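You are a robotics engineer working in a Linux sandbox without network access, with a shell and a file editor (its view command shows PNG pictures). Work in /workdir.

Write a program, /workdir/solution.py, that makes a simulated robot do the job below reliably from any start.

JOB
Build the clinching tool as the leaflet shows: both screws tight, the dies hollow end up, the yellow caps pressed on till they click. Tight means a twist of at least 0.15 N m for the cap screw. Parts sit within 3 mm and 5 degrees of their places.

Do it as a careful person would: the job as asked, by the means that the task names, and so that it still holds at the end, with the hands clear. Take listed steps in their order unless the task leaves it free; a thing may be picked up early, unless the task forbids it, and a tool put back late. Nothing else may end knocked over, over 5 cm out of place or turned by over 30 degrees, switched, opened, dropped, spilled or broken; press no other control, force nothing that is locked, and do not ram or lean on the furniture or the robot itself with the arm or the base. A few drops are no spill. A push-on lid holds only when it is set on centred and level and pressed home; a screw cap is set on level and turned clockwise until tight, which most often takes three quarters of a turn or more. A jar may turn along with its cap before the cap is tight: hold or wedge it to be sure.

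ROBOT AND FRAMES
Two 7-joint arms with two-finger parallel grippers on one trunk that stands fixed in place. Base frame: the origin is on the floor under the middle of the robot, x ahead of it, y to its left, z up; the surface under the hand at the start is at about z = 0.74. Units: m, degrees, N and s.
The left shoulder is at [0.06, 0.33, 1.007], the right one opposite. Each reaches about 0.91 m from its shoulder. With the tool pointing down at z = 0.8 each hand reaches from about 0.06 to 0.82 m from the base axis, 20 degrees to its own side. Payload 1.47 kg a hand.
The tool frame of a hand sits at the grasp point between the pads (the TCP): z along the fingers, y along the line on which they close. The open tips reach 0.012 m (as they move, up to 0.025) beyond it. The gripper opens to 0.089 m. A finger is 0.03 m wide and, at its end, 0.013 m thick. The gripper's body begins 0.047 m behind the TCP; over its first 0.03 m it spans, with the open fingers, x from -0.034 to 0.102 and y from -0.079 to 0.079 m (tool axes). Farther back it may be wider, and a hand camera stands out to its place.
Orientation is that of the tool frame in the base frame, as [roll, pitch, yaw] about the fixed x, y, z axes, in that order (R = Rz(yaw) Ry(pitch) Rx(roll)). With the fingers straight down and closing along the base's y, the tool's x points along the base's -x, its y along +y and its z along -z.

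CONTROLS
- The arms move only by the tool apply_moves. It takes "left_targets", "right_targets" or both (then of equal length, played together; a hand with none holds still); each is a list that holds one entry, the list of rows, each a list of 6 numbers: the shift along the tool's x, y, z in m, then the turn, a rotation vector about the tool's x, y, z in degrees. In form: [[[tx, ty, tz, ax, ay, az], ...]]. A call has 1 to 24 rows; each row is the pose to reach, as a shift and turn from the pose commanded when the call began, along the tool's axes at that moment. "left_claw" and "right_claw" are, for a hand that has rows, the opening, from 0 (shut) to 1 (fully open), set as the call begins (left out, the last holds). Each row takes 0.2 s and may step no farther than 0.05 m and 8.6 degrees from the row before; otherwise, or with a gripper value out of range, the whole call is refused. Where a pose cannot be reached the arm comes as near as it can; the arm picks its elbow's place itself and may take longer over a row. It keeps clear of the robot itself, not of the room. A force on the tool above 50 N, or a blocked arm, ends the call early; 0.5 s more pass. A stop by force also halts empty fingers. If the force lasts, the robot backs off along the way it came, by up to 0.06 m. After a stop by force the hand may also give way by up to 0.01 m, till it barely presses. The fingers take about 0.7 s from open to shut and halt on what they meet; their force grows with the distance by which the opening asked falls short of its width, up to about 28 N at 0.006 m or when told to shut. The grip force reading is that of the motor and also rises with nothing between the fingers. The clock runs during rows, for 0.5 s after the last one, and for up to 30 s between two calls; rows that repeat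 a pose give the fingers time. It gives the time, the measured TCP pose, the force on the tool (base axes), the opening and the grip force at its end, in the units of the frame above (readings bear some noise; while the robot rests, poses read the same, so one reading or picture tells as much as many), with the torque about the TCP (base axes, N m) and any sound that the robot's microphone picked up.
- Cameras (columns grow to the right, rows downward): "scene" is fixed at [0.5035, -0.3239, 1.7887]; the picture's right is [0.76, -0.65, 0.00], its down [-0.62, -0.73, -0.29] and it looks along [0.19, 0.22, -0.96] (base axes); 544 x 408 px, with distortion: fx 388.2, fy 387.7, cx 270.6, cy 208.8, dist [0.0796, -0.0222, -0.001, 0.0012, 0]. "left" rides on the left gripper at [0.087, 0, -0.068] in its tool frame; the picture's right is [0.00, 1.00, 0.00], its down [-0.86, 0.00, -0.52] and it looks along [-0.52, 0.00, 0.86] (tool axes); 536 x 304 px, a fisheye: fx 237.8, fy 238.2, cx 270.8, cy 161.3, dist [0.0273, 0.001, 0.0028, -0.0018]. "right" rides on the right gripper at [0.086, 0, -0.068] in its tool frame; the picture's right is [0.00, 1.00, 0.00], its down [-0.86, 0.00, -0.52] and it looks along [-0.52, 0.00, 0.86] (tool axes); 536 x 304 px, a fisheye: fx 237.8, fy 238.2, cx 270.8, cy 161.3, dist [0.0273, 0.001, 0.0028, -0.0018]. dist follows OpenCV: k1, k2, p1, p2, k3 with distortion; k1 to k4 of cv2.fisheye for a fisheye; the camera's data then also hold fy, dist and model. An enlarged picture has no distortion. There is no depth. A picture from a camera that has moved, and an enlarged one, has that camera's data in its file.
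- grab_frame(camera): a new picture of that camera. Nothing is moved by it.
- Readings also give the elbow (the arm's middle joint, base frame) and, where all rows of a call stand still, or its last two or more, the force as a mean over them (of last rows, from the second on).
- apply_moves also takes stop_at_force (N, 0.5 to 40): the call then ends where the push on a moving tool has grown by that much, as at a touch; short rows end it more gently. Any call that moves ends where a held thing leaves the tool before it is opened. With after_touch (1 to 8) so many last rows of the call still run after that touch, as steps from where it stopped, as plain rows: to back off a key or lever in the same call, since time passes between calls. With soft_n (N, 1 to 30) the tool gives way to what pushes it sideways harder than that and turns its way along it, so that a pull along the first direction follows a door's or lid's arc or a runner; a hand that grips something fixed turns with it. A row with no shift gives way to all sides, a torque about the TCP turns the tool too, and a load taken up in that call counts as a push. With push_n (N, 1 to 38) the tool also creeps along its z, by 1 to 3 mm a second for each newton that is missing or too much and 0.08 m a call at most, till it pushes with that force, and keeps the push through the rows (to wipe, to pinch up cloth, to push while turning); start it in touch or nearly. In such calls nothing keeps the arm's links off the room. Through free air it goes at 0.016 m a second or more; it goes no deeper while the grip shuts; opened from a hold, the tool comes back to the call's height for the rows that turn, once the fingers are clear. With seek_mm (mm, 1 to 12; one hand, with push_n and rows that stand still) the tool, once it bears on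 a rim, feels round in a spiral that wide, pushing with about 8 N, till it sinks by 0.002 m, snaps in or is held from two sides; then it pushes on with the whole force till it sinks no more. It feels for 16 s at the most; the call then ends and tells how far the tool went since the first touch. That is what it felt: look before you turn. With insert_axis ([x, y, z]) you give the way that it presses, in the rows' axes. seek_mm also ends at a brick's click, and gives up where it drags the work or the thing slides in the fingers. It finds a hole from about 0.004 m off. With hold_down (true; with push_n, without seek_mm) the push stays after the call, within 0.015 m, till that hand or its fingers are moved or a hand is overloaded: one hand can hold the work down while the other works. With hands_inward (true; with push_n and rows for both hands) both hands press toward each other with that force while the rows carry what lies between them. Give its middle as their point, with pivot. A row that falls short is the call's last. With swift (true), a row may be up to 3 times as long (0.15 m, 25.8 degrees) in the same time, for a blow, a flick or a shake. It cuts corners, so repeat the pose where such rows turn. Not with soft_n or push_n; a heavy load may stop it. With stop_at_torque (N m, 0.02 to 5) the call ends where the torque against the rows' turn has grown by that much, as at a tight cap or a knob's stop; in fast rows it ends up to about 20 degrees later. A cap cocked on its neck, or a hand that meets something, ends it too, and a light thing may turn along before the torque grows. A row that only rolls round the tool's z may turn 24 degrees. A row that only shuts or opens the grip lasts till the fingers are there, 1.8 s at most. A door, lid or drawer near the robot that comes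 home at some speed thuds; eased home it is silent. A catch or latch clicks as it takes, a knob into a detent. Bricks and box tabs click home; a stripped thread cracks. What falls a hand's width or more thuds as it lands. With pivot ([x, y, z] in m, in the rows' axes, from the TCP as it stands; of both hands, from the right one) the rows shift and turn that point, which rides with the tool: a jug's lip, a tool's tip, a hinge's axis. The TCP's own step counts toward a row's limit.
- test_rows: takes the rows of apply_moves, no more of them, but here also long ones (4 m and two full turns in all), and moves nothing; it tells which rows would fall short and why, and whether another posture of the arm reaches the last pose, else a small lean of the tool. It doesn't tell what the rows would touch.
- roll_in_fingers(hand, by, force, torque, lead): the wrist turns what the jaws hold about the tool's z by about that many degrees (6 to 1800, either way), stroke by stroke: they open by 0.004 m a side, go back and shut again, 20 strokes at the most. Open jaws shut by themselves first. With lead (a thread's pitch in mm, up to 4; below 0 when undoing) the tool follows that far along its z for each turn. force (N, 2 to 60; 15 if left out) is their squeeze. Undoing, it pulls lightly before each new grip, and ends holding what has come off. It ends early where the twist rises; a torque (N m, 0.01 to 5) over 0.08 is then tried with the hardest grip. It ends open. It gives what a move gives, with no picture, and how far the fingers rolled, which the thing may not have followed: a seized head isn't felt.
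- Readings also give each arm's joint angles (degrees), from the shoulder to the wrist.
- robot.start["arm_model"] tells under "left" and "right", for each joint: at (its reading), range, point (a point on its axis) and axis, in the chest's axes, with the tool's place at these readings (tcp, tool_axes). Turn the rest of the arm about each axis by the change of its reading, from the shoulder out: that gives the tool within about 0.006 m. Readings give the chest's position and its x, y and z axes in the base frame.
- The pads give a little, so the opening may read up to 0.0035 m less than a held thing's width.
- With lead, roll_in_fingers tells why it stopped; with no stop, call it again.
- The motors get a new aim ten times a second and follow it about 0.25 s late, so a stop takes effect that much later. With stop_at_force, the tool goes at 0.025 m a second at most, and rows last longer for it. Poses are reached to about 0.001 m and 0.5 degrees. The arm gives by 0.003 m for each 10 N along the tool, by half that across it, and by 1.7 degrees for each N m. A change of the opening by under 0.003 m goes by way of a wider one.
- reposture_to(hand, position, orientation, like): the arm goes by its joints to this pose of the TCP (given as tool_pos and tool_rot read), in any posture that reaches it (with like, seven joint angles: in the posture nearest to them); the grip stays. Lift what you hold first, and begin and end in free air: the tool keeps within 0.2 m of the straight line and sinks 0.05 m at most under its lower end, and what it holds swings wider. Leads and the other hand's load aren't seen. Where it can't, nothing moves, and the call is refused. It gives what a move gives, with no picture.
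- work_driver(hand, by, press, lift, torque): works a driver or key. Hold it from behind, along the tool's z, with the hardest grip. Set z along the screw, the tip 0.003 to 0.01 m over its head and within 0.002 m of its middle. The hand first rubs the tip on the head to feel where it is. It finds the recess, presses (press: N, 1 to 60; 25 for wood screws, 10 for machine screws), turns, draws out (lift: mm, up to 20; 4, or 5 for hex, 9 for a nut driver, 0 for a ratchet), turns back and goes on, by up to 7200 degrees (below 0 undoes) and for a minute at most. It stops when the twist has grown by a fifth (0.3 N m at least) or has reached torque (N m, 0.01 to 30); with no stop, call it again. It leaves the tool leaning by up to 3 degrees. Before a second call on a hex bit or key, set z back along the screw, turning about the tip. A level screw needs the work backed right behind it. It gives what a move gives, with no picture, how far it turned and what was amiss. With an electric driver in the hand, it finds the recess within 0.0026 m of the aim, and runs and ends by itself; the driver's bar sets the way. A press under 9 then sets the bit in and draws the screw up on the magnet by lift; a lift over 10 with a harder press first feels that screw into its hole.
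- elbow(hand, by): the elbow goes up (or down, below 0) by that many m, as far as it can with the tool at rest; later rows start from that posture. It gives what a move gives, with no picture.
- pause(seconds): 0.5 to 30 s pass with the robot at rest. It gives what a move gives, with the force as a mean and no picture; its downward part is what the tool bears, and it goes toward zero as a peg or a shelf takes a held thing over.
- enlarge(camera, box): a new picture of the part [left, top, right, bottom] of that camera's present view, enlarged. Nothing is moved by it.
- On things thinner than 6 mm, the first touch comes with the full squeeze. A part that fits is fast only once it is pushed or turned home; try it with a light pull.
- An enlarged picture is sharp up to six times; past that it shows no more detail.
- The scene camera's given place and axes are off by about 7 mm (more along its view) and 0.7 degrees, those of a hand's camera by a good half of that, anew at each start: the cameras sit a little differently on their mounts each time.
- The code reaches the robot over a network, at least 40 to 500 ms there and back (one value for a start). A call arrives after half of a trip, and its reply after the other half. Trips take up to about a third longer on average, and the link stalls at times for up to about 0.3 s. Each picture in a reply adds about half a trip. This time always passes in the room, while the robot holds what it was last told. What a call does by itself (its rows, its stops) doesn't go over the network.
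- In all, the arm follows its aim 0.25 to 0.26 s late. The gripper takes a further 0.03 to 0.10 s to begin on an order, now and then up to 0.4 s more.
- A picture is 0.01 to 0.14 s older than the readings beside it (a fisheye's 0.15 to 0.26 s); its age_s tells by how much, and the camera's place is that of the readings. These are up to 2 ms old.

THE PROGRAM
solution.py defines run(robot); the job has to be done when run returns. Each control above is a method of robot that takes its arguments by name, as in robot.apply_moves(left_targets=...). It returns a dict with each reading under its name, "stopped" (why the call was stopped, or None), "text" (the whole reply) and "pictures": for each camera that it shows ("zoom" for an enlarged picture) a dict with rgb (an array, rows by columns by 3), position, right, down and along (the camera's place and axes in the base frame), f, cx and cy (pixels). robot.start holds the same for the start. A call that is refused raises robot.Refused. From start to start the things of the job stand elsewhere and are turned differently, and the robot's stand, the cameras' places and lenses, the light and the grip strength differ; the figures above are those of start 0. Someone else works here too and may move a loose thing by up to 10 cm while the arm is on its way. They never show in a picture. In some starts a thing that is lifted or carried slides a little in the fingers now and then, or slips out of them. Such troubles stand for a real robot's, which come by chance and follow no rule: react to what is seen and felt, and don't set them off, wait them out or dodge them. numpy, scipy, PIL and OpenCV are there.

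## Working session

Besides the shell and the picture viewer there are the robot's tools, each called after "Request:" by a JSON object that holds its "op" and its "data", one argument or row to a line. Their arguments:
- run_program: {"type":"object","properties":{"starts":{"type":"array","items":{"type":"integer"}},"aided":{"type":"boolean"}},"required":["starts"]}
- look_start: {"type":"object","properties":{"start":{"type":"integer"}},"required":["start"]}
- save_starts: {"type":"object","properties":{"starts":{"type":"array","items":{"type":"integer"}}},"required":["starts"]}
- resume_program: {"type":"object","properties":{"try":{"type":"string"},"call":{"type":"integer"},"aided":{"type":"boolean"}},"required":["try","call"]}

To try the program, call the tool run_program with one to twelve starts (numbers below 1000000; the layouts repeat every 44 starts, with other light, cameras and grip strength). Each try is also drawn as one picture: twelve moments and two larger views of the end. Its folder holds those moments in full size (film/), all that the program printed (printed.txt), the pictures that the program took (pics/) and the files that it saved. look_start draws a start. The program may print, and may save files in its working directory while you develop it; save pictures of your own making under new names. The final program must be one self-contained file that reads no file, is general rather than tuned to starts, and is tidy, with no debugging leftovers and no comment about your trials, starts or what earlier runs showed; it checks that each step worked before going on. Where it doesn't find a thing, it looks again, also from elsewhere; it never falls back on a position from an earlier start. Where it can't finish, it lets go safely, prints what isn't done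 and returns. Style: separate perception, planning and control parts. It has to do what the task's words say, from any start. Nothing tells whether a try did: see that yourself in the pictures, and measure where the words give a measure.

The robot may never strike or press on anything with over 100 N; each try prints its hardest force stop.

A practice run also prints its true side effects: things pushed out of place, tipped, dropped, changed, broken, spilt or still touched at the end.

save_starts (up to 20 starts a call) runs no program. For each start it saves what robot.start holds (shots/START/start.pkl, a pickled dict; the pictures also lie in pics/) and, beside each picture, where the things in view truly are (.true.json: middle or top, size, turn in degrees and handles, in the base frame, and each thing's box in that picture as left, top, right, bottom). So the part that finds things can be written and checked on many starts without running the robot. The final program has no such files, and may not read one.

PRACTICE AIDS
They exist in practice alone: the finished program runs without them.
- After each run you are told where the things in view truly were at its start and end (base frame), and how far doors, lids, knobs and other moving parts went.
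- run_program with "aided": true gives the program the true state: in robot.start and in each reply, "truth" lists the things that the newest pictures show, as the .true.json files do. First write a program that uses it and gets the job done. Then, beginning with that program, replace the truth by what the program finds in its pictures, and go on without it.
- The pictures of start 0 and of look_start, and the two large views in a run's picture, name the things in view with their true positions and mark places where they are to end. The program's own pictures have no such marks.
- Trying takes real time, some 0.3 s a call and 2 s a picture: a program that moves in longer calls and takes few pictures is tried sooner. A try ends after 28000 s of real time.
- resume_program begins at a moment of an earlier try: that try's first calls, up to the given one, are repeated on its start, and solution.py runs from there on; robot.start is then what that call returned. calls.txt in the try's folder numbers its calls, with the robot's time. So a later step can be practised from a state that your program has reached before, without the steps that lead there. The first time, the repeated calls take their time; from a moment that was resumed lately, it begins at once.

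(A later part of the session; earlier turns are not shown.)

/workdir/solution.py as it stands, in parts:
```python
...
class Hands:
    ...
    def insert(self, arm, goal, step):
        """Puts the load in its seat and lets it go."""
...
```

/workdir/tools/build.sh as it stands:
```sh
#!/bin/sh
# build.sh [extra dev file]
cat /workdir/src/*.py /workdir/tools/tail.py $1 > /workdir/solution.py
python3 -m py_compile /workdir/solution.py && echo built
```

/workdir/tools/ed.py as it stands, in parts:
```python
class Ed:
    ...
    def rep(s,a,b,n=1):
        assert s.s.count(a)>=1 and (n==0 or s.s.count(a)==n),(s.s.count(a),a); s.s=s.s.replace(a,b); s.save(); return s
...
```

```bash
cd /workdir; cat src/f_arm.py src/g_eyes.py
```

```text
# ======================================================================================
# Control
# ======================================================================================

class Trouble(Exception):
    """Something did not work out. The step may be tried again."""


class Missing(Exception):
    """A thing that the job needs is nowhere to be seen."""


class Blocked(Trouble):
    def __init__(self, thing):
        super().__init__(f"no hand can get at the {thing.kind.name}")


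class Lost(Trouble):
    """A thing is no longer where it was known to be."""

    def __init__(self, thing, how):
        super().__init__(f"the {thing.kind.name} {how}")
        self.thing = thing


class Arm:
    """One arm. Every move is given from the measured pose, so that errors don't add up."""

    def __init__(self, robot, side, readings):
        self.robot, self.side, self.readings = robot, side, readings
        self.outward = 1 if side == "left" else -1
        self.reach = Reach(np.add(readings["chest position"], readings["arm_model"][side]["point"][0]))
        self.camera, self.lens = Camera(), readings["pictures"][side]
        self.eye = frame(CAMERA_PLACE, axes(self.tool).T @ np.stack([self.lens[k] for k in ("right", "down", "along")], 1))
        self.load = None            # the thing held
        self.grip = None            # its pose in the tool's axes
        self.grasp = None
        self.sounds = ""

    @property
    def tool(self):
        turned = Rotation.from_euler("xyz", self.readings[self.side + "_tool_rot"], degrees=True)
        return frame(self.readings[self.side + "_tool_pos"], turned.as_matrix())

    @property
    def gap(self):
        return self.readings[self.side + "_finger_gap"]

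    @property
    def force(self):
        return np.array(self.readings.get(self.side + "_mean force", self.readings[self.side + "_wrist_force"]))

    @property
    def torque(self):
        return np.array(self.readings[self.side + "_ft_torque"])

    def _act(self, control, **arguments):
        """Runs a control that moves the arm. Returns why it was stopped, if it was."""
        try:
            reply = getattr(self.robot, control)(**arguments)
        except self.robot.Refused as refusal:
            raise Trouble(f"the robot refused a move ({refusal})") from None
        self.readings.clear()
        self.readings.update(reply)
        self.sounds += str(reply.get("heard", ""))
        if self.load:
            self.load.pose = self.tool @ self.grip
            if "left the tool" in (reply["stopped"] or "") or self.gap < self.grasp.widths - 0.0055:
                thing, self.load = self.load, None
                raise Lost(thing, "has slipped out of the fingers")
        return reply["stopped"]

    def _play(self, rows, gap=None, **options):
        if gap is not None:
            options[self.side + "_claw"] = float(min(gap / FULL_GAP, 1))
        return self._act("apply_moves", **{self.side + "_targets": [np.round(rows, 6).tolist()]}, **options)

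    @staticmethod
    def _rows(start, poses):
        steps = inverse(start) @ np.array(poses)
        return np.c_[origin(steps), rotation_vector(axes(steps))]

    def follow(self, poses, stride=0.048, sweep=8.4, rest=0, **options):
        """Goes through poses in straight lines, then rests for some rows. Returns why it was stopped, if it was."""
        path = [self.tool]
        for pose in poses:
            count = max(1, int(np.ceil(rows_needed(path[-1], pose, stride, sweep))))
            rows = np.outer(np.arange(1, count + 1) / count, self._rows(path[-1], [pose]))
            path += list(path[-1] @ frame(rows[:, :3], rotation(rows[:, 3:])))
        path += path[-1:] * rest
        for first in range(0, len(path) - 1, 21):
            stopped = self._play(self._rows(path[first], path[first + 1:first + 22]), **options)
            if stopped:
                return stopped
        return None

    def go(self, *poses, **options):
        """Goes through free air."""
        stopped = self.follow(poses, **options)
        if stopped:
            raise Trouble(f"the {self.side} arm was stopped ({stopped})")
        if rows_needed(self.tool, poses[-1], 0.009, 2.5) > 1:
            if np.linalg.norm(self.force) < 8:
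                self.reach.refused.append(poses[-1])
            raise Trouble(f"the {self.side} arm fell short")

    def flight(self, relief, target, start=None):
        start = self.tool if start is None else start
        if self.load:
            return self.reach.flight(relief, start, target, self.grasp.widths, mapped(self.grip, self.load.kind.shape.cloud))
        return self.reach.flight(relief, start, target, FULL_GAP)

    def fly(self, relief, target, **options):
        """Goes up, across and down, with a pause in each corner."""
        path = self.flight(relief, target)
        self.go(path[0], path[0], *path[:-1], path[-2], *path[-2:], rest=2, **options)
        if not self.load and np.linalg.norm(self.force) > 5:
            raise Trouble(f"the {self.side} hand met something")

    def trim(self, target, tolerance=0.0006):
        """Takes out what friction in the joints leaves of the way."""
        for _ in range(4):
            error = self._rows(self.tool, [target])
            miss = origin(target) - origin(self.tool)
            if np.linalg.norm(miss * [1, 1, 0.5]) < tolerance and np.linalg.norm(error[0, 3:]) < 0.5:
                break
            self._play(np.repeat(0.75 * error, 2, 0))

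    def touch(self, target, force, stride=0.002):
        """Goes slowly toward a pose until something pushes back. True if something did."""
        return bool(self.follow([target], stride, rest=2, stop_at_force=force))

    def feel(self, force, millimetres):
        """Presses straight down and feels round for the hole that the load bears beside."""
        self._play(np.zeros((3, 6)), push_n=force, seek_mm=millimetres, insert_axis=(-self.tool[2, :3]).tolist())

    def ease(self, upward=True):
        """Gives way to the force on the tool and to the torque about the vertical."""
        twist = np.r_[self.force * [0.00015, 0.00015, 0.0003 * upward], 0, 0, 1.7 * self.torque[2]]
        self.follow([twisted(self.tool, twist, origin(self.tool))], rest=2)

    def screw(self, degrees, step, point, lead=0.0, rest=0, **options):
        """Turns the tool clockwise about the vertical through a point, and lowers it like a screw."""
        count, down = int(np.ceil(abs(degrees) / step)), -self.tool[2, :3]
        shares = np.minimum(np.arange(1, count + rest + 1) / count, 1)
        rows = np.outer(shares, np.r_[down * lead * degrees / 360, down * degrees])
        return self._play(rows, pivot=mapped(inverse(self.tool), point).tolist(), **options)

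    def roll(self, degrees, lead=0.0, **options):
        """Turns the tool about its own z, and advances it like a screw."""
        count = int(np.ceil(abs(degrees) / 23))
        return self._play(np.outer(np.arange(1, count + 1) / count, [0, 0, lead * degrees / 360, 0, 0, degrees]), **options)

    def set_gap(self, gap):
        self._play(np.zeros((3, 6)), gap)

    def can_follow(self, *paths):
        """Whether the arm would get to all the poses of some paths, taken in turn."""
        poses = np.concatenate([path[np.unique(np.linspace(len(path) - 1, 0, 24 // len(paths)).round().astype(int))]
                                for path in paths])
        rows = self._rows(self.tool, poses)
        for before, after in zip(rows[:, 3:], rows[1:, 3:]):
            if np.linalg.norm(after - before) > 180:        # the turn has passed half a circle
                after -= 360 * unit(after)
        try:
            reply = self.robot.test_rows(**{self.side + "_targets": [rows.tolist()]})
        except self.robot.Refused:
            return False
        return self.side + " hand would fall short" not in reply

    def reposture(self, tool):
        """Goes by its joints to a pose high over the bench, and there has its elbow up and its wrist unwound."""
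        azimuth = heading(origin(tool) - self.reach.shoulder)
        self._act("reposture_to", hand=self.side, position=origin(tool).tolist(),
                  orientation=Rotation.from_matrix(axes(tool)).as_euler("xyz", degrees=True).tolist(),
                  like=[float(-self.outward * azimuth), -15, 0, 115, 0, 80, 0])

    def back_out(self, height):
        """From the end of its reach or of a joint, works its way up while it turns the hand upright."""
        for _ in range(12):
            if self.tool[2, 3] > height:
                return
            upright = swing(z_axis(self.tool), -UP)
            inward = 0.008 * unit((self.reach.shoulder - origin(self.tool)) * [1, 1, 0])
            twist = np.r_[inward + 0.04 * UP, unit(upright) * min(np.linalg.norm(upright), 8)]
            self.follow([twisted(self.tool, twist, origin(self.tool))])
        raise Trouble(f"the {self.side} arm is stuck")

    def raise_elbow(self):
        aside = unit(np.cross(UP, origin(self.tool) - self.reach.shoulder))
        if abs((self.readings[self.side + "_elbow"] - self.reach.shoulder) @ aside) > 0.07:
            self._act("elbow", hand=self.side, by=0.2)

    def look(self, points=None, margin=10):
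        """An enlarged picture of what is round some points, or of nearly all that the camera sees."""
        size, middle = np.array(self.lens["rgb"].shape[1::-1]), np.array([self.lens["cx"], self.lens["cy"]])
        half = np.array([200, size[1] / 2])
        if points is not None:
            seen = mapped(inverse(self.tool @ self.eye), points)
            pixels = middle + unit(seen[:, :2]) * self.lens["f"] * np.radians(angle(seen, UP))[:, None]
            middle = (pixels.min(0) + pixels.max(0)) / 2
            half = np.minimum(half, max(np.ptp(pixels, axis=0).max() / 2 + margin, 80))
        middle = np.clip(middle, half, size - half)
        reply = self.robot.enlarge(camera=self.side, box=np.r_[middle - half, middle + half].round().astype(int).tolist())
        return View(reply["pictures"]["zoom"], self.camera, self.tool, self.gap)


def ring(point, radius):
    return point + radius * circle(radius, 1)


class Eyes:
    """Moves the empty hands about to look at the bench."""

    def __init__(self, arms):
        self.arms, self.bench, self.base = arms, None, None
        self.active, self.last_seen = None, {}

    @staticmethod
    def pose_of(arm, x, y, z, yaw, lean):
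        return frame((x, arm.outward * y, z)) @ turn("z", arm.outward * yaw) @ turn("x", 180) @ turn("y", lean)

    def park(self, arm):
        """Takes an empty hand to its side of the bench, in a good posture."""
        home, relief = self.pose_of(arm, 0.38, 0.55, 1.1, 34, 5), Relief(self.bench.things if self.bench else [])
        if rows_needed(arm.tool, home) > 1:
            if arm.can_follow(arm.flight(relief, home)):
                arm.fly(relief, home, gap=FULL_GAP)
            else:
                arm.back_out(1.08)
            arm.reposture(home)

    def use(self, arm):
        """Takes the other arm out of this one's way, and this one out of a corner."""
        for other in self.arms:
            if other is not arm:
                self.park(other)
        self.active = arm
        if arm.tool[2, 3] < 0.95 and not arm.can_follow(shifted(arm.tool, [0.08 * UP])):
            self.park(arm)
        arm.raise_elbow()

    def view(self, points, distance, direction=-UP, arms=None, spin=None):
        """A list with a picture of some points, or an empty one if no camera can get there."""
        relief, point = Relief(self.bench.things), (points.min(0) + points.max(0)) / 2
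        for _ in range(5):
            options = [(cost + (arm is not self.active), arm, tool) for arm in arms or self.arms
                       for cost, tool in viewpoints(arm.reach, relief, arm.tool, point, distance, direction, spin)[:1]]
            if not options:
                break
            _, arm, tool = min(options, key=lambda option: option[0])
            self.use(arm)
            if arm.can_follow(arm.flight(relief, tool)):
                arm.fly(relief, tool, gap=FULL_GAP)
                return [arm.look(points)]
            arm.reach.refused.append(tool)
        return []

    def views_round(self, points, distance, count, first=90, slant=0.42):
        """Pictures of some points from several sides."""
        sides = first + np.arange(count) * 360 / count
        return [view for side in sides for view in self.view(points, distance, mapped(turn("z", side), [slant, 0, -1]))]

    def sweep(self, xs, ys, arms=None):
        """Overlapping pictures from above."""
        views = []
        for column, y in enumerate(ys):
            for x in xs[::-1 if column % 2 else 1]:
                views += self.view(ring(np.array([x, y, TABLE_HEIGHT]), 0.215), 0.44, arms=arms)
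        return views

    def find_base(self):
        """The first look, from high up: the bench, the leaflet and the base."""
        for arm in self.arms:
            arm.go(shifted(arm.tool, max(1.11 - arm.tool[2, 3], 0) * UP), gap=FULL_GAP)
        for arm in self.arms:
            arm.reposture(self.pose_of(arm, 0.42, 0.42, 1.14, 14, 10))
        views = []
        for stance in (0.48, 0.17, 1.16, -20, 40), (0.6, 0.25, 1.2, -15, 52), (0.46, 0.2, 1.2, -10, 15):
            for arm in self.arms:
                arm.go(self.pose_of(arm, *stance), rest=2)
                views.append(arm.look())
            self.bench = Bench(table_outline(views))
            leaflet = self.bench.discover(LEAFLET, views)
            self.base = self.bench.discover(BASE, views)
            if leaflet and self.base and quality(leaflet, views, [self.base]) > 0.5:
                break
        if not leaflet or not self.base:
            raise Trouble("the base and the leaflet were not found")
        return views

    def take_stock(self):
        """Finds everything, and learns on the base how the cameras sit."""
        overview = self.find_base()
        x, y, _ = self.base.centre
        close, survey = [], []
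        for arm in self.arms:
            for spin, slant in (-100, 0.4), (-30, 0), (30, 0.4), (100, 0):
                direction = slant * unit((self.base.centre - arm.reach.shoulder) * [1, 1, 0]) - UP
                close += self.view(self.base.hull, 0.28, direction, [arm], spin)
            survey += self.sweep([x - 0.07, x + 0.17], y + 0.06 + arm.outward * np.array([0.09, 0.27, 0.45]), [arm])
        if any(sum(view.camera is arm.camera for view in close) < 2 for arm in self.arms):
            raise Trouble("the base could not be seen well enough")
        showing = [view for view in close + survey if view.contains(view.project(self.base.centre))]
        calibrate(self.base, showing, [], [(24, 16, 10, 6, 3, 2), (10, 6, 3, 2), (3, 2, 2)])
        self.bench.track(self.bench.all(LEAFLET)[0], overview)
        self.bench.complete(close + survey)
        calibrate(self.base, showing, self.bench.others(self.base), [(3, 2, 2)] * 2)

    def inspect(self, thing):
        """Looks at a doubtful thing closely from three sides, and finds its pose anew."""
        radius = thing.kind.shape.radius
        views = self.views_round(ring(thing.centre, radius + 0.015), 0.17 + radius, 3)
        thing.doubtful = False
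        if not views:
            return
        self.forget(thing)
        seen = self.bench.discover(thing.kind, views, thing)
        if seen:
            seen.doubtful = False
            if seen.kind in (DIE, CAP) and abs(tilt(seen.pose) - 90) < 40:
                ends = self.views_round(ring(seen.centre, radius + 0.015), 0.17, 2, heading(z_axis(seen.pose)), 1.1)
                seen.pose = faced(seen, ends, self.bench.others(seen)).pose

    def forget(self, thing):
        self.bench.things.remove(thing)
        self.last_seen[thing.kind] = np.r_[thing.centre[:2], TABLE_HEIGHT + 0.02]

    def searches(self, kind):
        """Sets of pictures: round where a thing of a kind was last seen, of the whole bench, and into the tool."""
        if kind in self.last_seen:
            yield self.views_round(ring(self.last_seen[kind], 0.14), 0.3, 4)
            yield self.views_round(ring(self.last_seen[kind], 0.25), 0.42, 4, 45)
        low, high = self.bench.outline.min(0), self.bench.outline.max(0)
        for shift in 0.1, 0.2:
            yield self.sweep(np.arange(low[0] + shift, min(high[0], 0.95), 0.2), np.arange(low[1] + shift, high[1], 0.2))
            yield self.views_round(self.base.hull, 0.24, 5, 360 * shift, 4 * shift)

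    def find(self, kind):
        """All the things of a kind. First looks at whatever is in doubt, and searches for whatever is missing."""
        kinds = [other for other in KINDS if other.holds or other is kind]
        searches = {other: self.searches(other) for other in kinds}
        for _ in range(60):
            doubtful = [thing for thing in self.bench.things if thing.doubtful and thing.loose]
            missing = [other for other in kinds if len(self.bench.all(other)) < other.count]
            if doubtful:
                self.inspect(doubtful[0])
            elif not missing:
                return self.bench.all(kind)
            elif (views := next(searches[missing[0]], None)) is None:
                raise Missing(f"a {missing[0].name} could not be found")
            else:
                self.bench.question(views)
                self.bench.complete(views, kinds)
        raise Missing("the parts could not be made out")
```

```bash
cd /workdir; cat src/h_hands.py src/i_screws.py src/j_job.py
```

```text
class Hands:
    """Picks things up and puts them down."""

    HOVER = 0.015

    def __init__(self, eyes):
        self.eyes, self.arms, self.bench = eyes, eyes.arms, eyes.bench
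        self.missed = []            # poses of the tool at which a pick has failed

    def relief(self, *without):
        return Relief(self.bench.others(*without))

    def vetted(self, thing, plan):
        """The plan's move, planned again until the robot says that it reaches all of it."""
        for _ in range(8):
            move = plan()
            if not np.isfinite(move.cost):
                break
            arm, relief, place = self.arms[move.arm], self.relief(thing), move.goal @ move.grasp.tools
            self.eyes.use(arm)
            above = stand_off(move.pick, move.grasp, thing, self.relief())
            reaching = np.concatenate([arm.flight(relief, above), [move.pick]])
            load = mapped(inverse(move.grasp.tools), thing.kind.shape.cloud)
            if not arm.can_follow(reaching):
                arm.reach.refused.append(move.pick)
            elif not arm.can_follow(reaching, arm.reach.flight(relief, move.pick, place, move.grasp.widths, load)):
                arm.reach.refused.append(place)
            else:
                return move
        raise Blocked(thing)

    def take(self, thing, plan):
        """Picks a thing up as a plan says. Returns the move. A pick that has failed twice is not planned again."""
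        for _ in range(3):
            move = self.vetted(thing, plan)
            arm = self.arms[move.arm]
            try:
                if self.come_over(arm, thing, move):
                    self.grab(arm, thing, move.grasp)
                    return move
            except Lost:
                if any(rows_needed(pick, move.pick, 0.01, 10) < 1 for pick in self.missed):
                    arm.reach.refused.append(move.pick)
                self.missed.append(move.pick)
                raise
        raise Lost(thing, "does not keep its place")

    def come_over(self, arm, thing, move):
        """Brings the open hand over a thing for a last look. True if it still lies as the move expects."""
        planned, relief = Thing(thing.kind, move.pick @ inverse(move.grasp.tools)), self.relief()
        arm.fly(relief, stand_off(move.pick, move.grasp, thing, relief), gap=jaw_gap(move.grasp))
        thing.pose = planned.pose
        if not self.bench.track(thing, [arm.look(thing.hull, 25)]):
            raise Lost(thing, "is not where it was")
        thing.pose = aligned(planned, thing.pose)
        return rows_needed(planned.pose, thing.pose, 0.005, 8) < 1

    def grab(self, arm, thing, grasp):
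        pick, relief = thing.pose @ grasp.tools, self.relief()
        above = stand_off(pick, grasp, thing, relief, 0.006)
        arm.go(above, rest=1)
        arm.trim(above, 0.0012)
        if not arm.touch(pick, 5, 0.005) or rows_needed(arm.tool, pick, 0.0015, 2) < 1:
            arm.trim(pick, 0.0009)
            arm.set_gap(0)
        if not -0.004 < arm.gap - grasp.widths < 0.0015:
            arm.set_gap(jaw_gap(grasp))
            arm.go(stand_off(pick, grasp, thing, relief), stride=0.015)
            raise Lost(thing, "could not be gripped")
        slack = mapped(inverse(arm.tool), origin(pick)) * [1, 0, 1]     # the pads have centred it
        arm.load, arm.grasp, arm.grip = thing, grasp, shifted(inverse(grasp.tools), slack)
        self.lift_clear(arm)

    def lift_clear(self, arm):
        """Lifts the load slowly out of whatever is round it."""
        cloud = mapped(arm.load.pose, arm.load.kind.shape.cloud)
        clear = shifted(arm.tool, (max(self.relief(arm.load).lift(cloud, 0.004), 0) + 0.012) * UP)
        for _ in range(3):
            if not arm.touch(shifted(arm.tool, (clear[2, 3] - arm.tool[2, 3]) * UP), 14, 0.005):
                return
            arm.ease(upward=False)
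        raise Trouble(f"the {arm.load.kind.name} is caught on something")

    def bring(self, arm, goal, rise):
        """Carries the load to some way over a goal and sees there how it sits in the fingers.
        Returns the tool's pose that puts it at the goal."""
        thing = arm.load
        arm.fly(self.relief(thing), shifted(goal, (rise + self.HOVER) * UP) @ inverse(arm.grip), stride=0.035)
        for _ in range(3):
            expected = thing.pose
            self.see_load(arm)
            goal = aligned(thing, goal)
            if rows_needed(expected, thing.pose, 0.003, 3) < 1:
                break
            arm.go(shifted(goal, (rise + self.HOVER) * UP) @ inverse(arm.grip), rest=2, stride=0.01, sweep=4)
        return self.hover(arm, goal @ inverse(arm.grip), rise)

    def see_load(self, arm):
        fit_in_hand(arm.load, arm.look(arm.load.hull, 20), self.bench.others(arm.load))
        arm.grip = inverse(arm.tool) @ arm.load.pose

    @staticmethod
    def hover(arm, home, rise):
        arm.go(shifted(home, (rise + 0.004) * UP), rest=1, stride=0.005)
        arm.trim(shifted(home, (rise + 0.004) * UP))
        return home

    def aim_by_touch(self, arm, goal, rise):
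        """Like bring, for a load whose tip bears on the rim of its seat. A camera hardly tells how far off
        the tip is, but its line of sight meets the rim's level in one point."""
        self.see_load(arm)
        thing = arm.load
        sight = origin(thing.pose) - mapped(arm.tool, CAMERA_PLACE)
        error = np.clip(goal[2, 3] + rise - thing.pose[2, 3], -0.006, 0.006)
        arm.grip = inverse(arm.tool) @ shifted(thing.pose, sight * error / min(sight[2], -0.03))
        arm.go(shifted(arm.tool, 0.005 * UP), stride=0.005)
        return self.hover(arm, shifted(arm.tool, origin(goal) - origin(thing.pose)), rise)

    def let_go(self, arm):
        """Opens the hand without a jerk and draws it back."""
        arm.ease()
        thing, arm.load = arm.load, None
        arm.set_gap(jaw_gap(arm.grasp))
        arm.go(stand_off(arm.tool, arm.grasp, thing, self.relief()), stride=0.015, rest=2)

    def set_down(self, arm, goal):
        """Puts the load on the bench."""
        thing, home = arm.load, self.bring(arm, goal, 0.002)
        arm.touch(shifted(home, -0.01 * UP), 3)
        self.let_go(arm)
        thing.pose = rested(thing, TABLE_HEIGHT)
        if not self.bench.track(thing, [arm.look(thing.hull, 25)]):
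            raise Lost(thing, "did not stay where it was put")

    def drag(self, thing, plan):
        """Presses the shut fingertips on a thing and draws it along as a plan says."""
        move = self.vetted(thing, plan)
        arm = self.arms[move.arm]
        arm.fly(self.relief(), shifted(move.pick, 0.04 * UP), gap=0)
        if arm.touch(shifted(move.pick, -0.006 * UP), 3, 0.003):
            end = shifted(arm.tool, origin(move.goal) - origin(thing.pose))
            arm.follow([end], stride=0.003, rest=2, push_n=5 + thing.kind.weight)
            thing.pose = move.goal
        thing.doubtful = True
        arm.go(shifted(arm.tool, 0.05 * UP), stride=0.01)

    def lower(self, arm, height, force):
        """Lowers the tool to a height for as long as that force gets it on. Returns how far short it stays."""
        def press(force):
            arm.touch(shifted(arm.tool, (height - 0.003 - arm.tool[2, 3]) * UP), force, 0.003)
            return arm.tool[2, 3] - height

        short = press(4)
        for _ in range(5):
            arm.ease(upward=False)
            before, short = short, press(force)
            if short < 0.001 or short > before - 0.0007:
                break
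        return short

    def insert(self, arm, goal, step):
        """Puts the load in its seat and lets it go."""
        for attempt in range(3):
            home = self.bring(arm, goal, step.entry)
            pads, knuckles, _ = probes(arm.grasp.widths)
            early = np.clip(self.relief(arm.load).lift(mapped(home, np.r_[pads, knuckles]), 0.002) + 0.004, 0, step.slack)
            leeway, arm.sounds = (step.entry - early) / 2, ""
            short = self.lower(arm, home[2, 3] + early, step.push)
            if short > leeway and step.roomy:
                home = self.aim_by_touch(arm, goal, step.entry)
                short = self.lower(arm, home[2, 3] + early, step.push)
            if short > leeway and attempt:
                arm.feel(4, 3 * attempt)
                short = self.lower(arm, home[2, 3] + early, step.push)
            if short < leeway and (not step.clicks or self.click(arm)):
                return self.let_go(arm)
            self.lift_clear(arm)
        raise Trouble(f"the {step.kind.name} does not go in")

    @staticmethod
    def click(arm):
        """Presses the load on until it clicks. If nothing is heard, a light pull tells whether it is fast."""
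        for force in 20, 30:
            if "snap" not in arm.sounds:
                arm.touch(shifted(arm.tool, -0.015 * UP), force)
        return "snap" in arm.sounds or arm.touch(shifted(arm.tool, 0.006 * UP), 4)

    def put_aside(self, arm):
        """Sets the load down on a free spot, wherever the present grip allows."""
        thing, relief = arm.load, self.relief(arm.load)
        grasp = Grasps(inverse(arm.grip), arm.grasp.widths, arm.grasp.bearings, arm.grasp.levers)
        for rolls in thing.kind.stages, (0,):
            for pose in plan_setting_down(arm.reach, self.bench, thing, grasp[None], rolls)[:6]:
                if arm.can_follow(arm.flight(relief, pose @ grasp.tools)):
                    return self.set_down(arm, pose)
        raise Trouble(f"there is no place for the {thing.kind.name}")

    def put_down_here(self, arm):
        thing = arm.load
        arm.touch(shifted(arm.tool, (TABLE_HEIGHT - 0.005 - thing.hull[:, 2].min()) * UP), 3 + thing.kind.weight, 0.004)
        self.let_go(arm)
        thing.doubtful = True


class Screwing:
    """Runs the screws down with the fingers and tightens them with the key."""

    TIGHT = 0.33        # N m; a good margin over what is asked

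    def __init__(self, hands):
        self.hands, self.eyes, self.arms = hands, hands.eyes, hands.arms

    def run_down(self, screw, block_top):
        """Spins a screw in until its head bears. What is left, the key takes up."""
        width, swing_back = SCREW.holds[0].width, 120
        place = np.r_[screw.pose[:2, 3], block_top + 0.004 + fingertip(width)]

        def start(arm):
            return frame(place) @ turn("z", heading(place - arm.reach.shoulder) + swing_back) @ turn("x", 180)

        arm = min(self.arms, key=lambda arm: arm.reach.strain(start(arm), 0.04) + (arm is not self.eyes.active))
        self.eyes.use(arm)
        above = shifted(start(arm), 0.02 * UP)
        if not arm.can_follow(arm.flight(self.hands.relief(), above)):
            return
        arm.fly(self.hands.relief(), above, gap=width + 0.008)
        arm.trim(above, 0.0012)
        if arm.touch(start(arm), 5, 0.004):
            raise Trouble("the fingers do not get round the screw's head")
        turned = 0
        for _ in range(11):
            arm.trim(start(arm), 0.0008)
            arm.set_gap(0)
            if abs(arm.gap - width) > 0.004:
                break
            stopped = arm.roll(2 * swing_back, THREAD_PITCH, stop_at_torque=0.1)
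            stroke = (heading(start(arm)[:3, 0]) - heading(arm.tool[:3, 0]) + 20) % 360 - 20
            turned += stroke
            arm.set_gap(width + 0.008)
            if stopped and turned > 0.7 * 360 * THREAD_DEPTH / THREAD_PITCH:
                break
            arm.roll(-stroke, THREAD_PITCH)
        arm.set_gap(width + 0.008)
        arm.go(shifted(arm.tool, 0.04 * UP), stride=0.015, rest=2)
        seen = self.eyes.bench.find_on_seat(SCREW, screw.pose, [arm.look(screw.hull, 20)], screw)
        if seen:
            screw.pose = shifted(screw.pose, (seen.pose[2, 3] - screw.pose[2, 3]) * UP)

    def stroke(self, arm, screw):
        """Sets the key on a screw and turns it. True if that made the screw tight."""
        key, head = arm.load, mapped(screw.pose, SCREW_LENGTH * UP)
        grasp = Grasps(inverse(arm.grip), arm.grasp.widths, arm.grasp.bearings, arm.grasp.levers)
        poses, costs = stroke_costs(arm.reach, self.hands.relief(key), grasp[None], head)
        _, first, length = np.unravel_index(costs.argmin(), costs.shape)
        if not np.isfinite(costs.min()):
            raise Trouble("the key cannot be turned in this grip")
        home = self.hands.bring(arm, poses[first], 0)
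        arm.touch(shifted(home, -0.009 * UP), 3, 0.001)
        left, stopped = length * STROKE_STEP, None
        while left > 0 and not stopped:
            stopped = arm.screw(min(left, 80), 4, origin(key.pose), rest=2, push_n=6, stop_at_torque=0.12)
            left -= 80
        for _ in range(14 if stopped else 0):
            if arm.torque[2] > self.TIGHT:
                break
            arm.screw(2, 1, origin(key.pose), rest=3)
        torque, tip = arm.torque[2], key.pose[2, 3]
        arm.screw(-12 * max(torque, 0) - 1, 3, origin(key.pose), rest=2)
        arm.touch(shifted(arm.tool, self.hands.HOVER * UP), 14, 0.003)
        return torque > self.TIGHT and tip < head[2] + 0.001

    def tighten(self, arm, screw):
        if not any(self.stroke(arm, screw) for _ in range(24)):
            raise Trouble("a screw does not come tight")


class Job:
    """The leaflet's steps in their order, each checked before the next."""

    def __init__(self, robot):
        readings = dict(robot.start)
        self.arms = [Arm(robot, side, readings) for side in ("left", "right")]
        self.reaches = [arm.reach for arm in self.arms]
        self.eyes = Eyes(self.arms)
        self.bench = self.hands = self.screwing = None
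        self.key_seat, self.tight = None, []
        self.tasks = [("look over the bench", self.take_stock), ("find all the parts", self.find_parts)]
        for step in STEPS:
            self.tasks += [(f"fit {step.kind.name} {n + 1} of {len(step.xs)}", partial(self.fit, step, x))
                           for n, x in enumerate(step.xs)]
            if step.kind is SCREW:
                self.tasks += [("run the screws down", self.run_screws_down), ("tighten the screws", self.tighten_screws),
                               ("put the key back", self.return_key)]
        self.tasks.append(("check the finished tool", self.check))

    def do(self):
        while self.tasks:
            name, task = self.tasks[0]
            for tries_left in range(11, -1, -1):
                try:
                    task()
                    break
                except Trouble as trouble:
                    print(f"Trying to {name}: {trouble}.")
                    self.recover(trouble)
                    if not tries_left:
                        raise
            self.tasks.pop(0)
            for reach in self.reaches:
                reach.refused.clear()

    def recover(self, trouble):
        """Empties the hands and notes what a mishap has changed."""
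        if isinstance(trouble, Lost):
            self.eyes.forget(trouble.thing)
        elif self.bench and self.eyes.active:
            for thing in self.bench.things:
                thing.doubtful |= thing.loose and np.linalg.norm(thing.centre - origin(self.eyes.active.tool)) < 0.12
        for arm in self.arms:
            if arm.load:
                self.empty(arm)
        if not isinstance(trouble, Lost):
            self.withdraw()

    def empty(self, arm):
        ways = [self.holster] if arm.load.kind is KEY else []
        for way in self.hands.lift_clear, *ways, self.hands.put_aside, self.hands.put_down_here:
            try:
                if arm.load:
                    way(arm)
            except Lost as loss:
                self.eyes.forget(loss.thing)
            except Trouble as trouble:
                print(f"Putting a thing down: {trouble}.")

    def withdraw(self):
        """Takes the hands clear of the bench."""
        for arm in self.arms * 2:
            try:
                self.eyes.park(arm)
            except Trouble as trouble:
                print(f"Withdrawing: {trouble}.")

    def take_stock(self):
        self.eyes.take_stock()
        self.bench, self.hands = self.eyes.bench, Hands(self.eyes)
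        self.screwing = Screwing(self.hands)

    def find_parts(self):
        holder, key = self.eyes.find(HOLDER)[0], self.bench.all(KEY)[0]
        self.bench.track(holder, self.eyes.views_round(holder.hull, 0.22, 3))
        self.key_seat = frame(mapped(holder.pose, KEY_RETURN.height * UP)) @ turn("z", heading(key.pose[:3, 0]))

    def seat(self, step, x):
        """Screws and dies go by the block as it was seen to lie, all else by the base."""
        base = self.eyes.base.pose
        if step.kind in (SCREW, DIE):
            base = frame(np.r_[self.bench.all(BLOCK)[0].pose[:2, 3], base[2, 3]], axes(base))
        return base @ frame((x, 0, step.height))

    def take(self, thing, seat=None, slack=0.0):
        """Picks a thing up for its next move. If no hand can, makes room for one and returns nothing."""
        try:
            return self.hands.take(thing, partial(plan_move, self.reaches, self.bench, thing, seat, slack))
        except Blocked:
            for reach in self.reaches:
                reach.refused.clear()
        obstacle = thing if seat is None else find_obstacle(self.reaches, self.bench, thing, seat, slack)
        if obstacle is not thing:
            return self.move_away(obstacle)
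        try:
            return self.hands.drag(thing, partial(plan_drag, self.reaches, self.bench, thing))
        except Blocked:
            thing.doubtful = True
            raise

    def move_away(self, thing):
        if move := self.take(thing):
            self.hands.set_down(self.arms[move.arm], move.goal)

    def in_the_way(self, kind):
        """The loose things that lie over the seats, but for the kind that is to be fitted next."""
        for thing in self.bench.things:
            cloud = mapped(inverse(self.eyes.base.pose) @ thing.pose, thing.kind.shape.cloud)
            over = np.all(abs(cloud[:, :2]) < PLATE_SLAB.half[:2] + 0.008, 1) & (cloud[:, 2] > BASE_TOP - 0.003)
            if thing.loose and thing.kind is not kind and over.any():
                yield thing

    def fetch(self, kind, seat, slack):
        """Takes up a part in a grip in which it can be put in a seat, if need be by way of other grips."""
        for _ in range(8):
            parts = [thing for thing in self.eyes.find(kind) if thing.loose]
            if stray := next(self.in_the_way(kind), None):
                self.move_away(stray)
            elif move := self.take(min(parts, key=lambda part: np.linalg.norm(part.centre - origin(seat))), seat, slack):
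                if move.seated:
                    return self.arms[move.arm], move.goal
                self.hands.set_down(self.arms[move.arm], move.goal)
        raise Trouble(f"no good grip on the {kind.name} was found")

    def is_home(self, seen, seat):
        off = mapped(inverse(seat), origin(seen.pose))
        return np.hypot(*off[:2]) < 0.0012 and abs(off[2]) < 0.002 and tilt(seen.pose) < 3

    def fit(self, step, x):
        kind, seat = step.kind, self.seat(step, x)
        self.bench.vacancy = Thing(kind, seat)
        fallen_in = [thing for thing in self.eyes.find(kind) if thing.loose and self.is_home(thing, seat)]
        part = fallen_in[0] if fallen_in else self.put_in(step, seat)
        part.pose, part.fitted = frame(np.r_[part.pose[:2, 3], seat[2, 3]], axes(seat)), True
        self.bench.vacancy = None

    def put_in(self, step, seat):
        """Puts a part in a seat and sees that it is home."""
        arm, goal = self.fetch(step.kind, seat, step.slack)
        part = arm.load
        self.hands.insert(arm, goal, step)
        seen = self.bench.find_on_seat(step.kind, seat, [arm.look(part.hull, 20)], part)
        if not seen or not self.is_home(seen, seat):
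            views = self.eyes.views_round(ring(part.centre, step.kind.shape.radius + 0.01), 0.2, 3)
            seen = self.bench.find_on_seat(step.kind, seat, views, part)
        if not seen:
            raise Lost(part, "is not in its seat")
        part.pose = seen.pose
        if not self.is_home(seen, seat):
            raise Trouble(f"the {step.kind.name} is not home")
        return part

    def run_screws_down(self):
        for screw in self.bench.all(SCREW):
            self.screwing.run_down(screw, self.eyes.base.pose[2, 3] + BLOCK_TOP)

    def tighten_screws(self):
        self.return_key()       # only from there can it be taken by its handle
        key, screws = self.eyes.find(KEY)[0], [screw for screw in self.bench.all(SCREW) if screw not in self.tight]
        heads = [mapped(screw.pose, SCREW_LENGTH * UP) for screw in screws]
        move = self.hands.take(key, partial(plan_key, self.reaches, self.bench, key, heads))
        self.key_seat = aligned_twin(key, self.key_seat)
        for screw in screws:
            self.screwing.tighten(self.arms[move.arm], screw)
            self.tight.append(screw)

    def holster(self, arm):
        key = arm.load
        self.hands.insert(arm, self.key_seat, KEY_RETURN)
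        key.pose = self.key_seat
        if not self.bench.track(key, [arm.look(key.hull)]):
            raise Lost(key, "is not in its holder")

    def return_key(self):
        """Makes sure that the key stands in its holder."""
        for arm in self.arms:
            if arm.load:
                self.holster(arm)
        key = self.eyes.find(KEY)[0]
        if rows_needed(key.pose, aligned_twin(key, self.key_seat), 0.008, 20) > 1:
            arm, self.key_seat = self.fetch(KEY, self.key_seat, KEY_RETURN.slack)
            self.holster(arm)

    def check(self):
        """A last look at the parts that close the tool. They hold all the others in."""
        views = self.eyes.views_round(self.eyes.base.hull + 0.06 * UP, 0.27, 3)
        for thing in self.bench.all(PLATE) + self.bench.all(CAP):
            seen = self.bench.find_on_seat(thing.kind, thing.pose, views, thing)
            if not seen or rows_needed(seen.pose, thing.pose, 0.003, 5) > 1:
                raise Trouble(f"a {thing.kind.name} is not clearly in its place")


def run(robot):
    job = Job(robot)
    try:
        job.do()
        print("The clinching tool is built.")
    except (Trouble, Missing) as trouble:
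        print(f"Stopped: {trouble}. Not done: {', '.join(name for name, _ in job.tasks)}.")
    finally:
        job.withdraw()
```

```bash
cd /workdir; cat tools/ed.py; cat tools/tail.py; cat tools/dev.py | head -80; cat tools/drops.py; cat tools/keydrop.py
```

```text
class Ed:
    def __init__(s,name):
        import glob; s.p=glob.glob(f'/workdir/src/{name}*')[0]; s.s=open(s.p).read()
    def rep(s,a,b,n=1):
        assert s.s.count(a)>=1 and (n==0 or s.s.count(a)==n),(s.s.count(a),a); s.s=s.s.replace(a,b); s.save(); return s
    def cut(s,a,b,new):
        i=s.s.index(a); j=len(s.s) if b is None else s.s.index(b,i+1); s.s=s.s[:i]+new+s.s[j:]; s.save(); return s
    def save(s): open(s.p,'w').write(s.s)


# ---- development tail ----
import pickle as _pickle, traceback as _tb, time as _time
class _Rec:
    def __init__(s, robot):
        s._r=robot; s.start=robot.start; s.Refused=robot.Refused; s.log=[]; s.clock=0
    def __getattr__(s,name):
        f=getattr(s._r,name)
        def call(**kw):
            try: r=f(**kw)
            except s.Refused as e:
                s.log.append((name,kw,str(e))); raise
            q={k:v for k,v in r.items() if k!='pictures'}
            s.clock=r.get('clock',s.clock)
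            if r.get('pictures'): q['pictures']={c:{k:v for k,v in p.items() if k!='rgb'} for c,p in r['pictures'].items()}
            s.log.append((name,kw,q))
            return r
        return call
_run=run
def run(robot):
    global REC
    REC=_Rec(robot)
    try: (_dev if '_dev' in globals() else _run)(REC)
    except Exception: _tb.print_exc(file=__import__('sys').stdout)
    finally: _pickle.dump((robot.start,REC.log),open('rec.pkl','wb'))
import sys,glob,pickle,json,time,types
import numpy as np, cv2
sys.path.insert(0,'/workdir/tools')
def source(): return ''.join(open(f).read() for f in sorted(glob.glob('/workdir/src/*.py')))
import os
if open('/workdir/tmp/sol.py').read()!=source(): open('/workdir/tmp/sol.py.%d'%os.getpid(),'w').write(source()); os.replace('/workdir/tmp/sol.py.%d'%os.getpid(),'/workdir/tmp/sol.py')
sys.path.insert(0,'/workdir/tmp')
import sol as S
from scipy.spatial.transform import Rotation as Rot
np.set_printoptions(precision=4,suppress=True,linewidth=170)
def tool(r,h): return S.frame(r[h+'_tool_pos'],Rot.from_euler('xyz',r[h+'_tool_rot'],degrees=True).as_matrix())
def oldviews(run,cams=None):
    cams=cams or {h:S.Camera() for h in ('left','right')}; out=[]
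    for e in pickle.load(open(f'/workdir/runs/{run}/log.pkl','rb')):
        if e[0]=='pic' and e[1]!='scene':
            _,h,tag,pic,r=e; v=S.View(pic,cams[h],tool(r,h),r[h+'_finger_gap']); v.tag=tag; v.h=h; out.append(v)
    return out
PAL=np.array([[0,90,0],[160,160,160],[150,200,255],[0,255,255],[255,60,0],[0,0,255]],np.uint8)
def pic(v,things=(),sc=1,others=None):
    im=cv2.resize(np.clip(255*(v.image[...,::-1]/255)**0.8,0,255).astype(np.uint8),None,fx=sc,fy=sc,interpolation=cv2.INTER_CUBIC if sc>1 else cv2.INTER_AREA)
    for t in things:
        for u in v.outline(t,[o for o in (things if others is None else others) if o is not t])[1]:
            a,b=np.round((u+0.5)*sc-0.5).astype(int)
            if sc>=2: cv2.circle(im,(a,b),1,(255,0,255),-1)
            else: im[min(b,im.shape[0]-1),min(a,im.shape[1]-1)]=(255,0,255)
    return im
def crop(v,t,things=(),size=260,pad=1.4):
    c=v.project(t.centre); r=int(max(12,pad*t.kind.shape.radius*v.focal/np.linalg.norm(t.centre-S.origin(v.pose)))); sc=size/(2*r)
    M=np.array([[sc,0,size/2-c[0]*sc],[0,sc,size/2-c[1]*sc]])
    im=cv2.warpAffine(np.clip(255*(v.image[...,::-1]/255)**0.8,0,255).astype(np.uint8),M,(size,size),flags=cv2.INTER_CUBIC)
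    for u in v.outline(t,[o for o in things if o is not t])[1]: cv2.circle(im,tuple(np.round(M@[*u,1]).astype(int)),1,(255,0,255),-1)
    return im
def sheet(ims,cols,name='/workdir/tmp/a.png'):
    ims=list(ims)
    while len(ims)%cols: ims.append(ims[0]*0)
    cv2.imwrite(name,np.vstack([np.hstack(ims[i:i+cols]) for i in range(0,len(ims),cols)]))
def truth(s):
    th={}
    for c in ['scene','left','right']:
        for t in json.load(open(f'/workdir/shots/{s}/pics/000_{c}.true.json'))['things']: th[(t['name'],tuple(t['centre']))]=t
    return list(th.values())
class Refused(Exception): pass
def load(run):
    d=glob.glob(f'/workdir/runs/{run}*')[0] if not glob.glob(f'/workdir/runs/{run}') else f'/workdir/runs/{run}'
    start,log=pickle.load(open(d+'/rec.pkl','rb'))
    files=sorted(glob.glob(d+'/pics/*_zoom.png'),key=lambda f:int(f.split('/')[-1].split('_')[0])); k=0
    for n,kw,r in log:
        if files and isinstance(r,dict) and 'zoom' in r.get('pictures',{}):
            r['pictures']['zoom']['rgb']=cv2.imread(files[k])[...,::-1]; k+=1
    return start,log
def views(run):
    """all views of a run, with fresh cameras"""
    start,log=load(run); cams={h:S.Camera() for h in('left','right')}; last=start; out=[]
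    for i,(n,kw,r) in enumerate(log):
        if n=='enlarge':
            h=kw['camera']; v=S.View(r['pictures']['zoom'],cams[h],tool(last,h),last[h+'_finger_gap']); v.h=h; v.call=i+1; v.clock=last['clock']; v.truth=r.get('truth'); out.append(v)
        elif isinstance(r,dict) and 'left_tool_pos' in r: last=r
    return out
def stock(run):
    """overview + calibration as the program does"""
    V=views(run); b=S.Bench(S.table_outline(V[:2])); b.discover(S.LEAFLET,V[:2]); base=b.discover(S.BASE,V[:2])
    S.calibrate(base,[v for v in V[2:22] if v.contains(v.project(base.centre))],[],[(24,16,10,6,3,2),(10,6,3,2),(3,2,2)]); return V,b,base
class Replay:
    def __init__(s,run,upto=None):
        s.start,s.log=load(run); s.i=0; s.Refused=Refused; s.upto=upto or len(s.log)
    def __getattr__(s,name):
        def call(**kw):
            if s.i>=s.upto: raise KeyboardInterrupt('end')
            n,k,r=s.log[s.i]; s.i+=1
            if n!=name: raise KeyboardInterrupt(f'diverged at {s.i}: {n} vs {name}')
            if isinstance(r,str): raise Refused(r)
            return r
        return call
NAMES={'die block':'die block','clinch die':'die','guide pillar':'pillar','die spring':'spring','punch plate':'punch plate','cap screw':'cap screw','stop cap':'yellow cap','t-handle hex key':'hex key'}
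def compare(things,tr,qs=None):
    out=[]
    for t in things:
        if not t.kind.holds: continue
        c=[x for x in tr if NAMES.get(x['name'])==t.kind.name]
        x=min(c,key=lambda x:np.linalg.norm(t.centre-x['centre'])); e=(t.centre-x['centre'])*1000


# ---- development: lets go of loads on purpose ----
_P,_PER_TASK,_DRAG=0.55,1,True
_rng=np.random.default_rng(int(_time.time()*1000)%2**31); _count={}; _JOB=[None]; _todrag=set(); _dragged=set()
_fly=Arm.fly
def _dropping(arm,relief,target,**o):
    name=(_JOB[0].tasks or [['end']])[0][0]
    if arm.load and _count.get(name,0)<_PER_TASK and np.linalg.norm(origin(target)-origin(arm.tool))>0.1 and _rng.random()<_P:
        _count[name]=_count.get(name,0)+1
        path=arm.flight(relief,target); k=int(np.clip(_rng.uniform(0,1.1)*len(path),1,len(path)-1))
        arm.go(path[0],*path[:k],**o)
        t,arm.load=arm.load,None
        arm.follow(path[k:min(k+2,len(path)-1)] if k<len(path)-1 else [arm.tool],gap=arm.gap+0.012,rest=3,**o)
        _t('DROP',t.kind.name,t.centre.round(3),'at %d/%d'%(k,len(path)))
        if _DRAG and t.kind not in _dragged and _rng.random()<0.5: _todrag.add(t.kind)
        raise Lost(t,'was let go on purpose')
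    return _fly(arm,relief,target,**o)
Arm.fly=_dropping
_take=Job.take
def _taking(s,thing,*a):
    if thing.kind in _todrag and (tilt(thing.pose)>20 or thing.kind in (BLOCK,CAP)):
        _todrag.discard(thing.kind); _dragged.add(thing.kind); _t('FORCED DRAG',thing.kind.name,thing.centre.round(4),'T%.0f'%tilt(thing.pose))
        return s.hands.drag(thing,partial(plan_drag,s.reaches,s.bench,thing))
    return _take(s,thing,*a)
Job.take=_taking
_init=Job.__init__
def _initing(s,robot): _init(s,robot); _JOB[0]=s
Job.__init__=_initing
_rec=Job.recover; _n={}
def _recovering(s,tr):
    _n[s.tasks[0][0]]=_n.get(s.tasks[0][0],0)+1
    if _n[s.tasks[0][0]]>5 or REC.clock>4200: raise Missing('dev: too many tries')
    return _rec(s,tr)
Job.recover=_recovering


# ---- development: drops the key on purpose and gets it back ----
def _dev(robot):
    job=Job(robot); rng=np.random.default_rng(int(_time.time()*1000)%2**31)
    def drop():
        key=job.eyes.find(KEY)[0]; heads=[mapped(job.eyes.base.pose,[x,0,0.051]) for x in both(SCREW_X)]
        move=job.hands.take(key,partial(plan_key,job.reaches,job.bench,key,heads)); arm=job.arms[move.arm]
        job.key_seat=aligned_twin(key,job.key_seat)
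        path=arm.flight(job.hands.relief(key),frame(heads[0]+0.03*UP,axes(key.pose))@inverse(arm.grip))
        k=int(np.clip(rng.uniform(0.15,1)*len(path),1,len(path)-2))
        arm.go(path[0],*path[:k]); arm.load=None
        arm.follow(path[k:k+1],gap=arm.gap+0.02,rest=3); _t('DROP',key.centre.round(3),'at %d/%d'%(k,len(path)))
        job.eyes.forget(key)
    job.tasks=job.tasks[:2]+[('drop',drop),('put the key back',job.return_key)]*3
    try: job.do(); print('all done')
    except (Trouble,Missing) as t: print('stopped',t)
    job.withdraw()
_rec=Job.recover; _n=[0]
def _recovering(s,tr):
    _n[0]+=1
    if _n[0]>9: raise Missing('dev: too many tries')
    return _rec(s,tr)
Job.recover=_recovering
```

```bash
cd /workdir; cp -r src tmp/src_024; cat > tmp/e1.py <<'E'
import sys; sys.path.insert(0,'/workdir/tools')
from ed import Ed
Ed('h_').rep("            if short > leeway and attempt:\n","            if short > leeway and attempt >= (2 if step.roomy else 1):\n")
E
python3 tmp/e1.py; tools/build.sh tools/trace.py; python3 -m pyflakes src/../solution.py 2>&1 | head
```

```text
built
python3.13: No module named pyflakes
```

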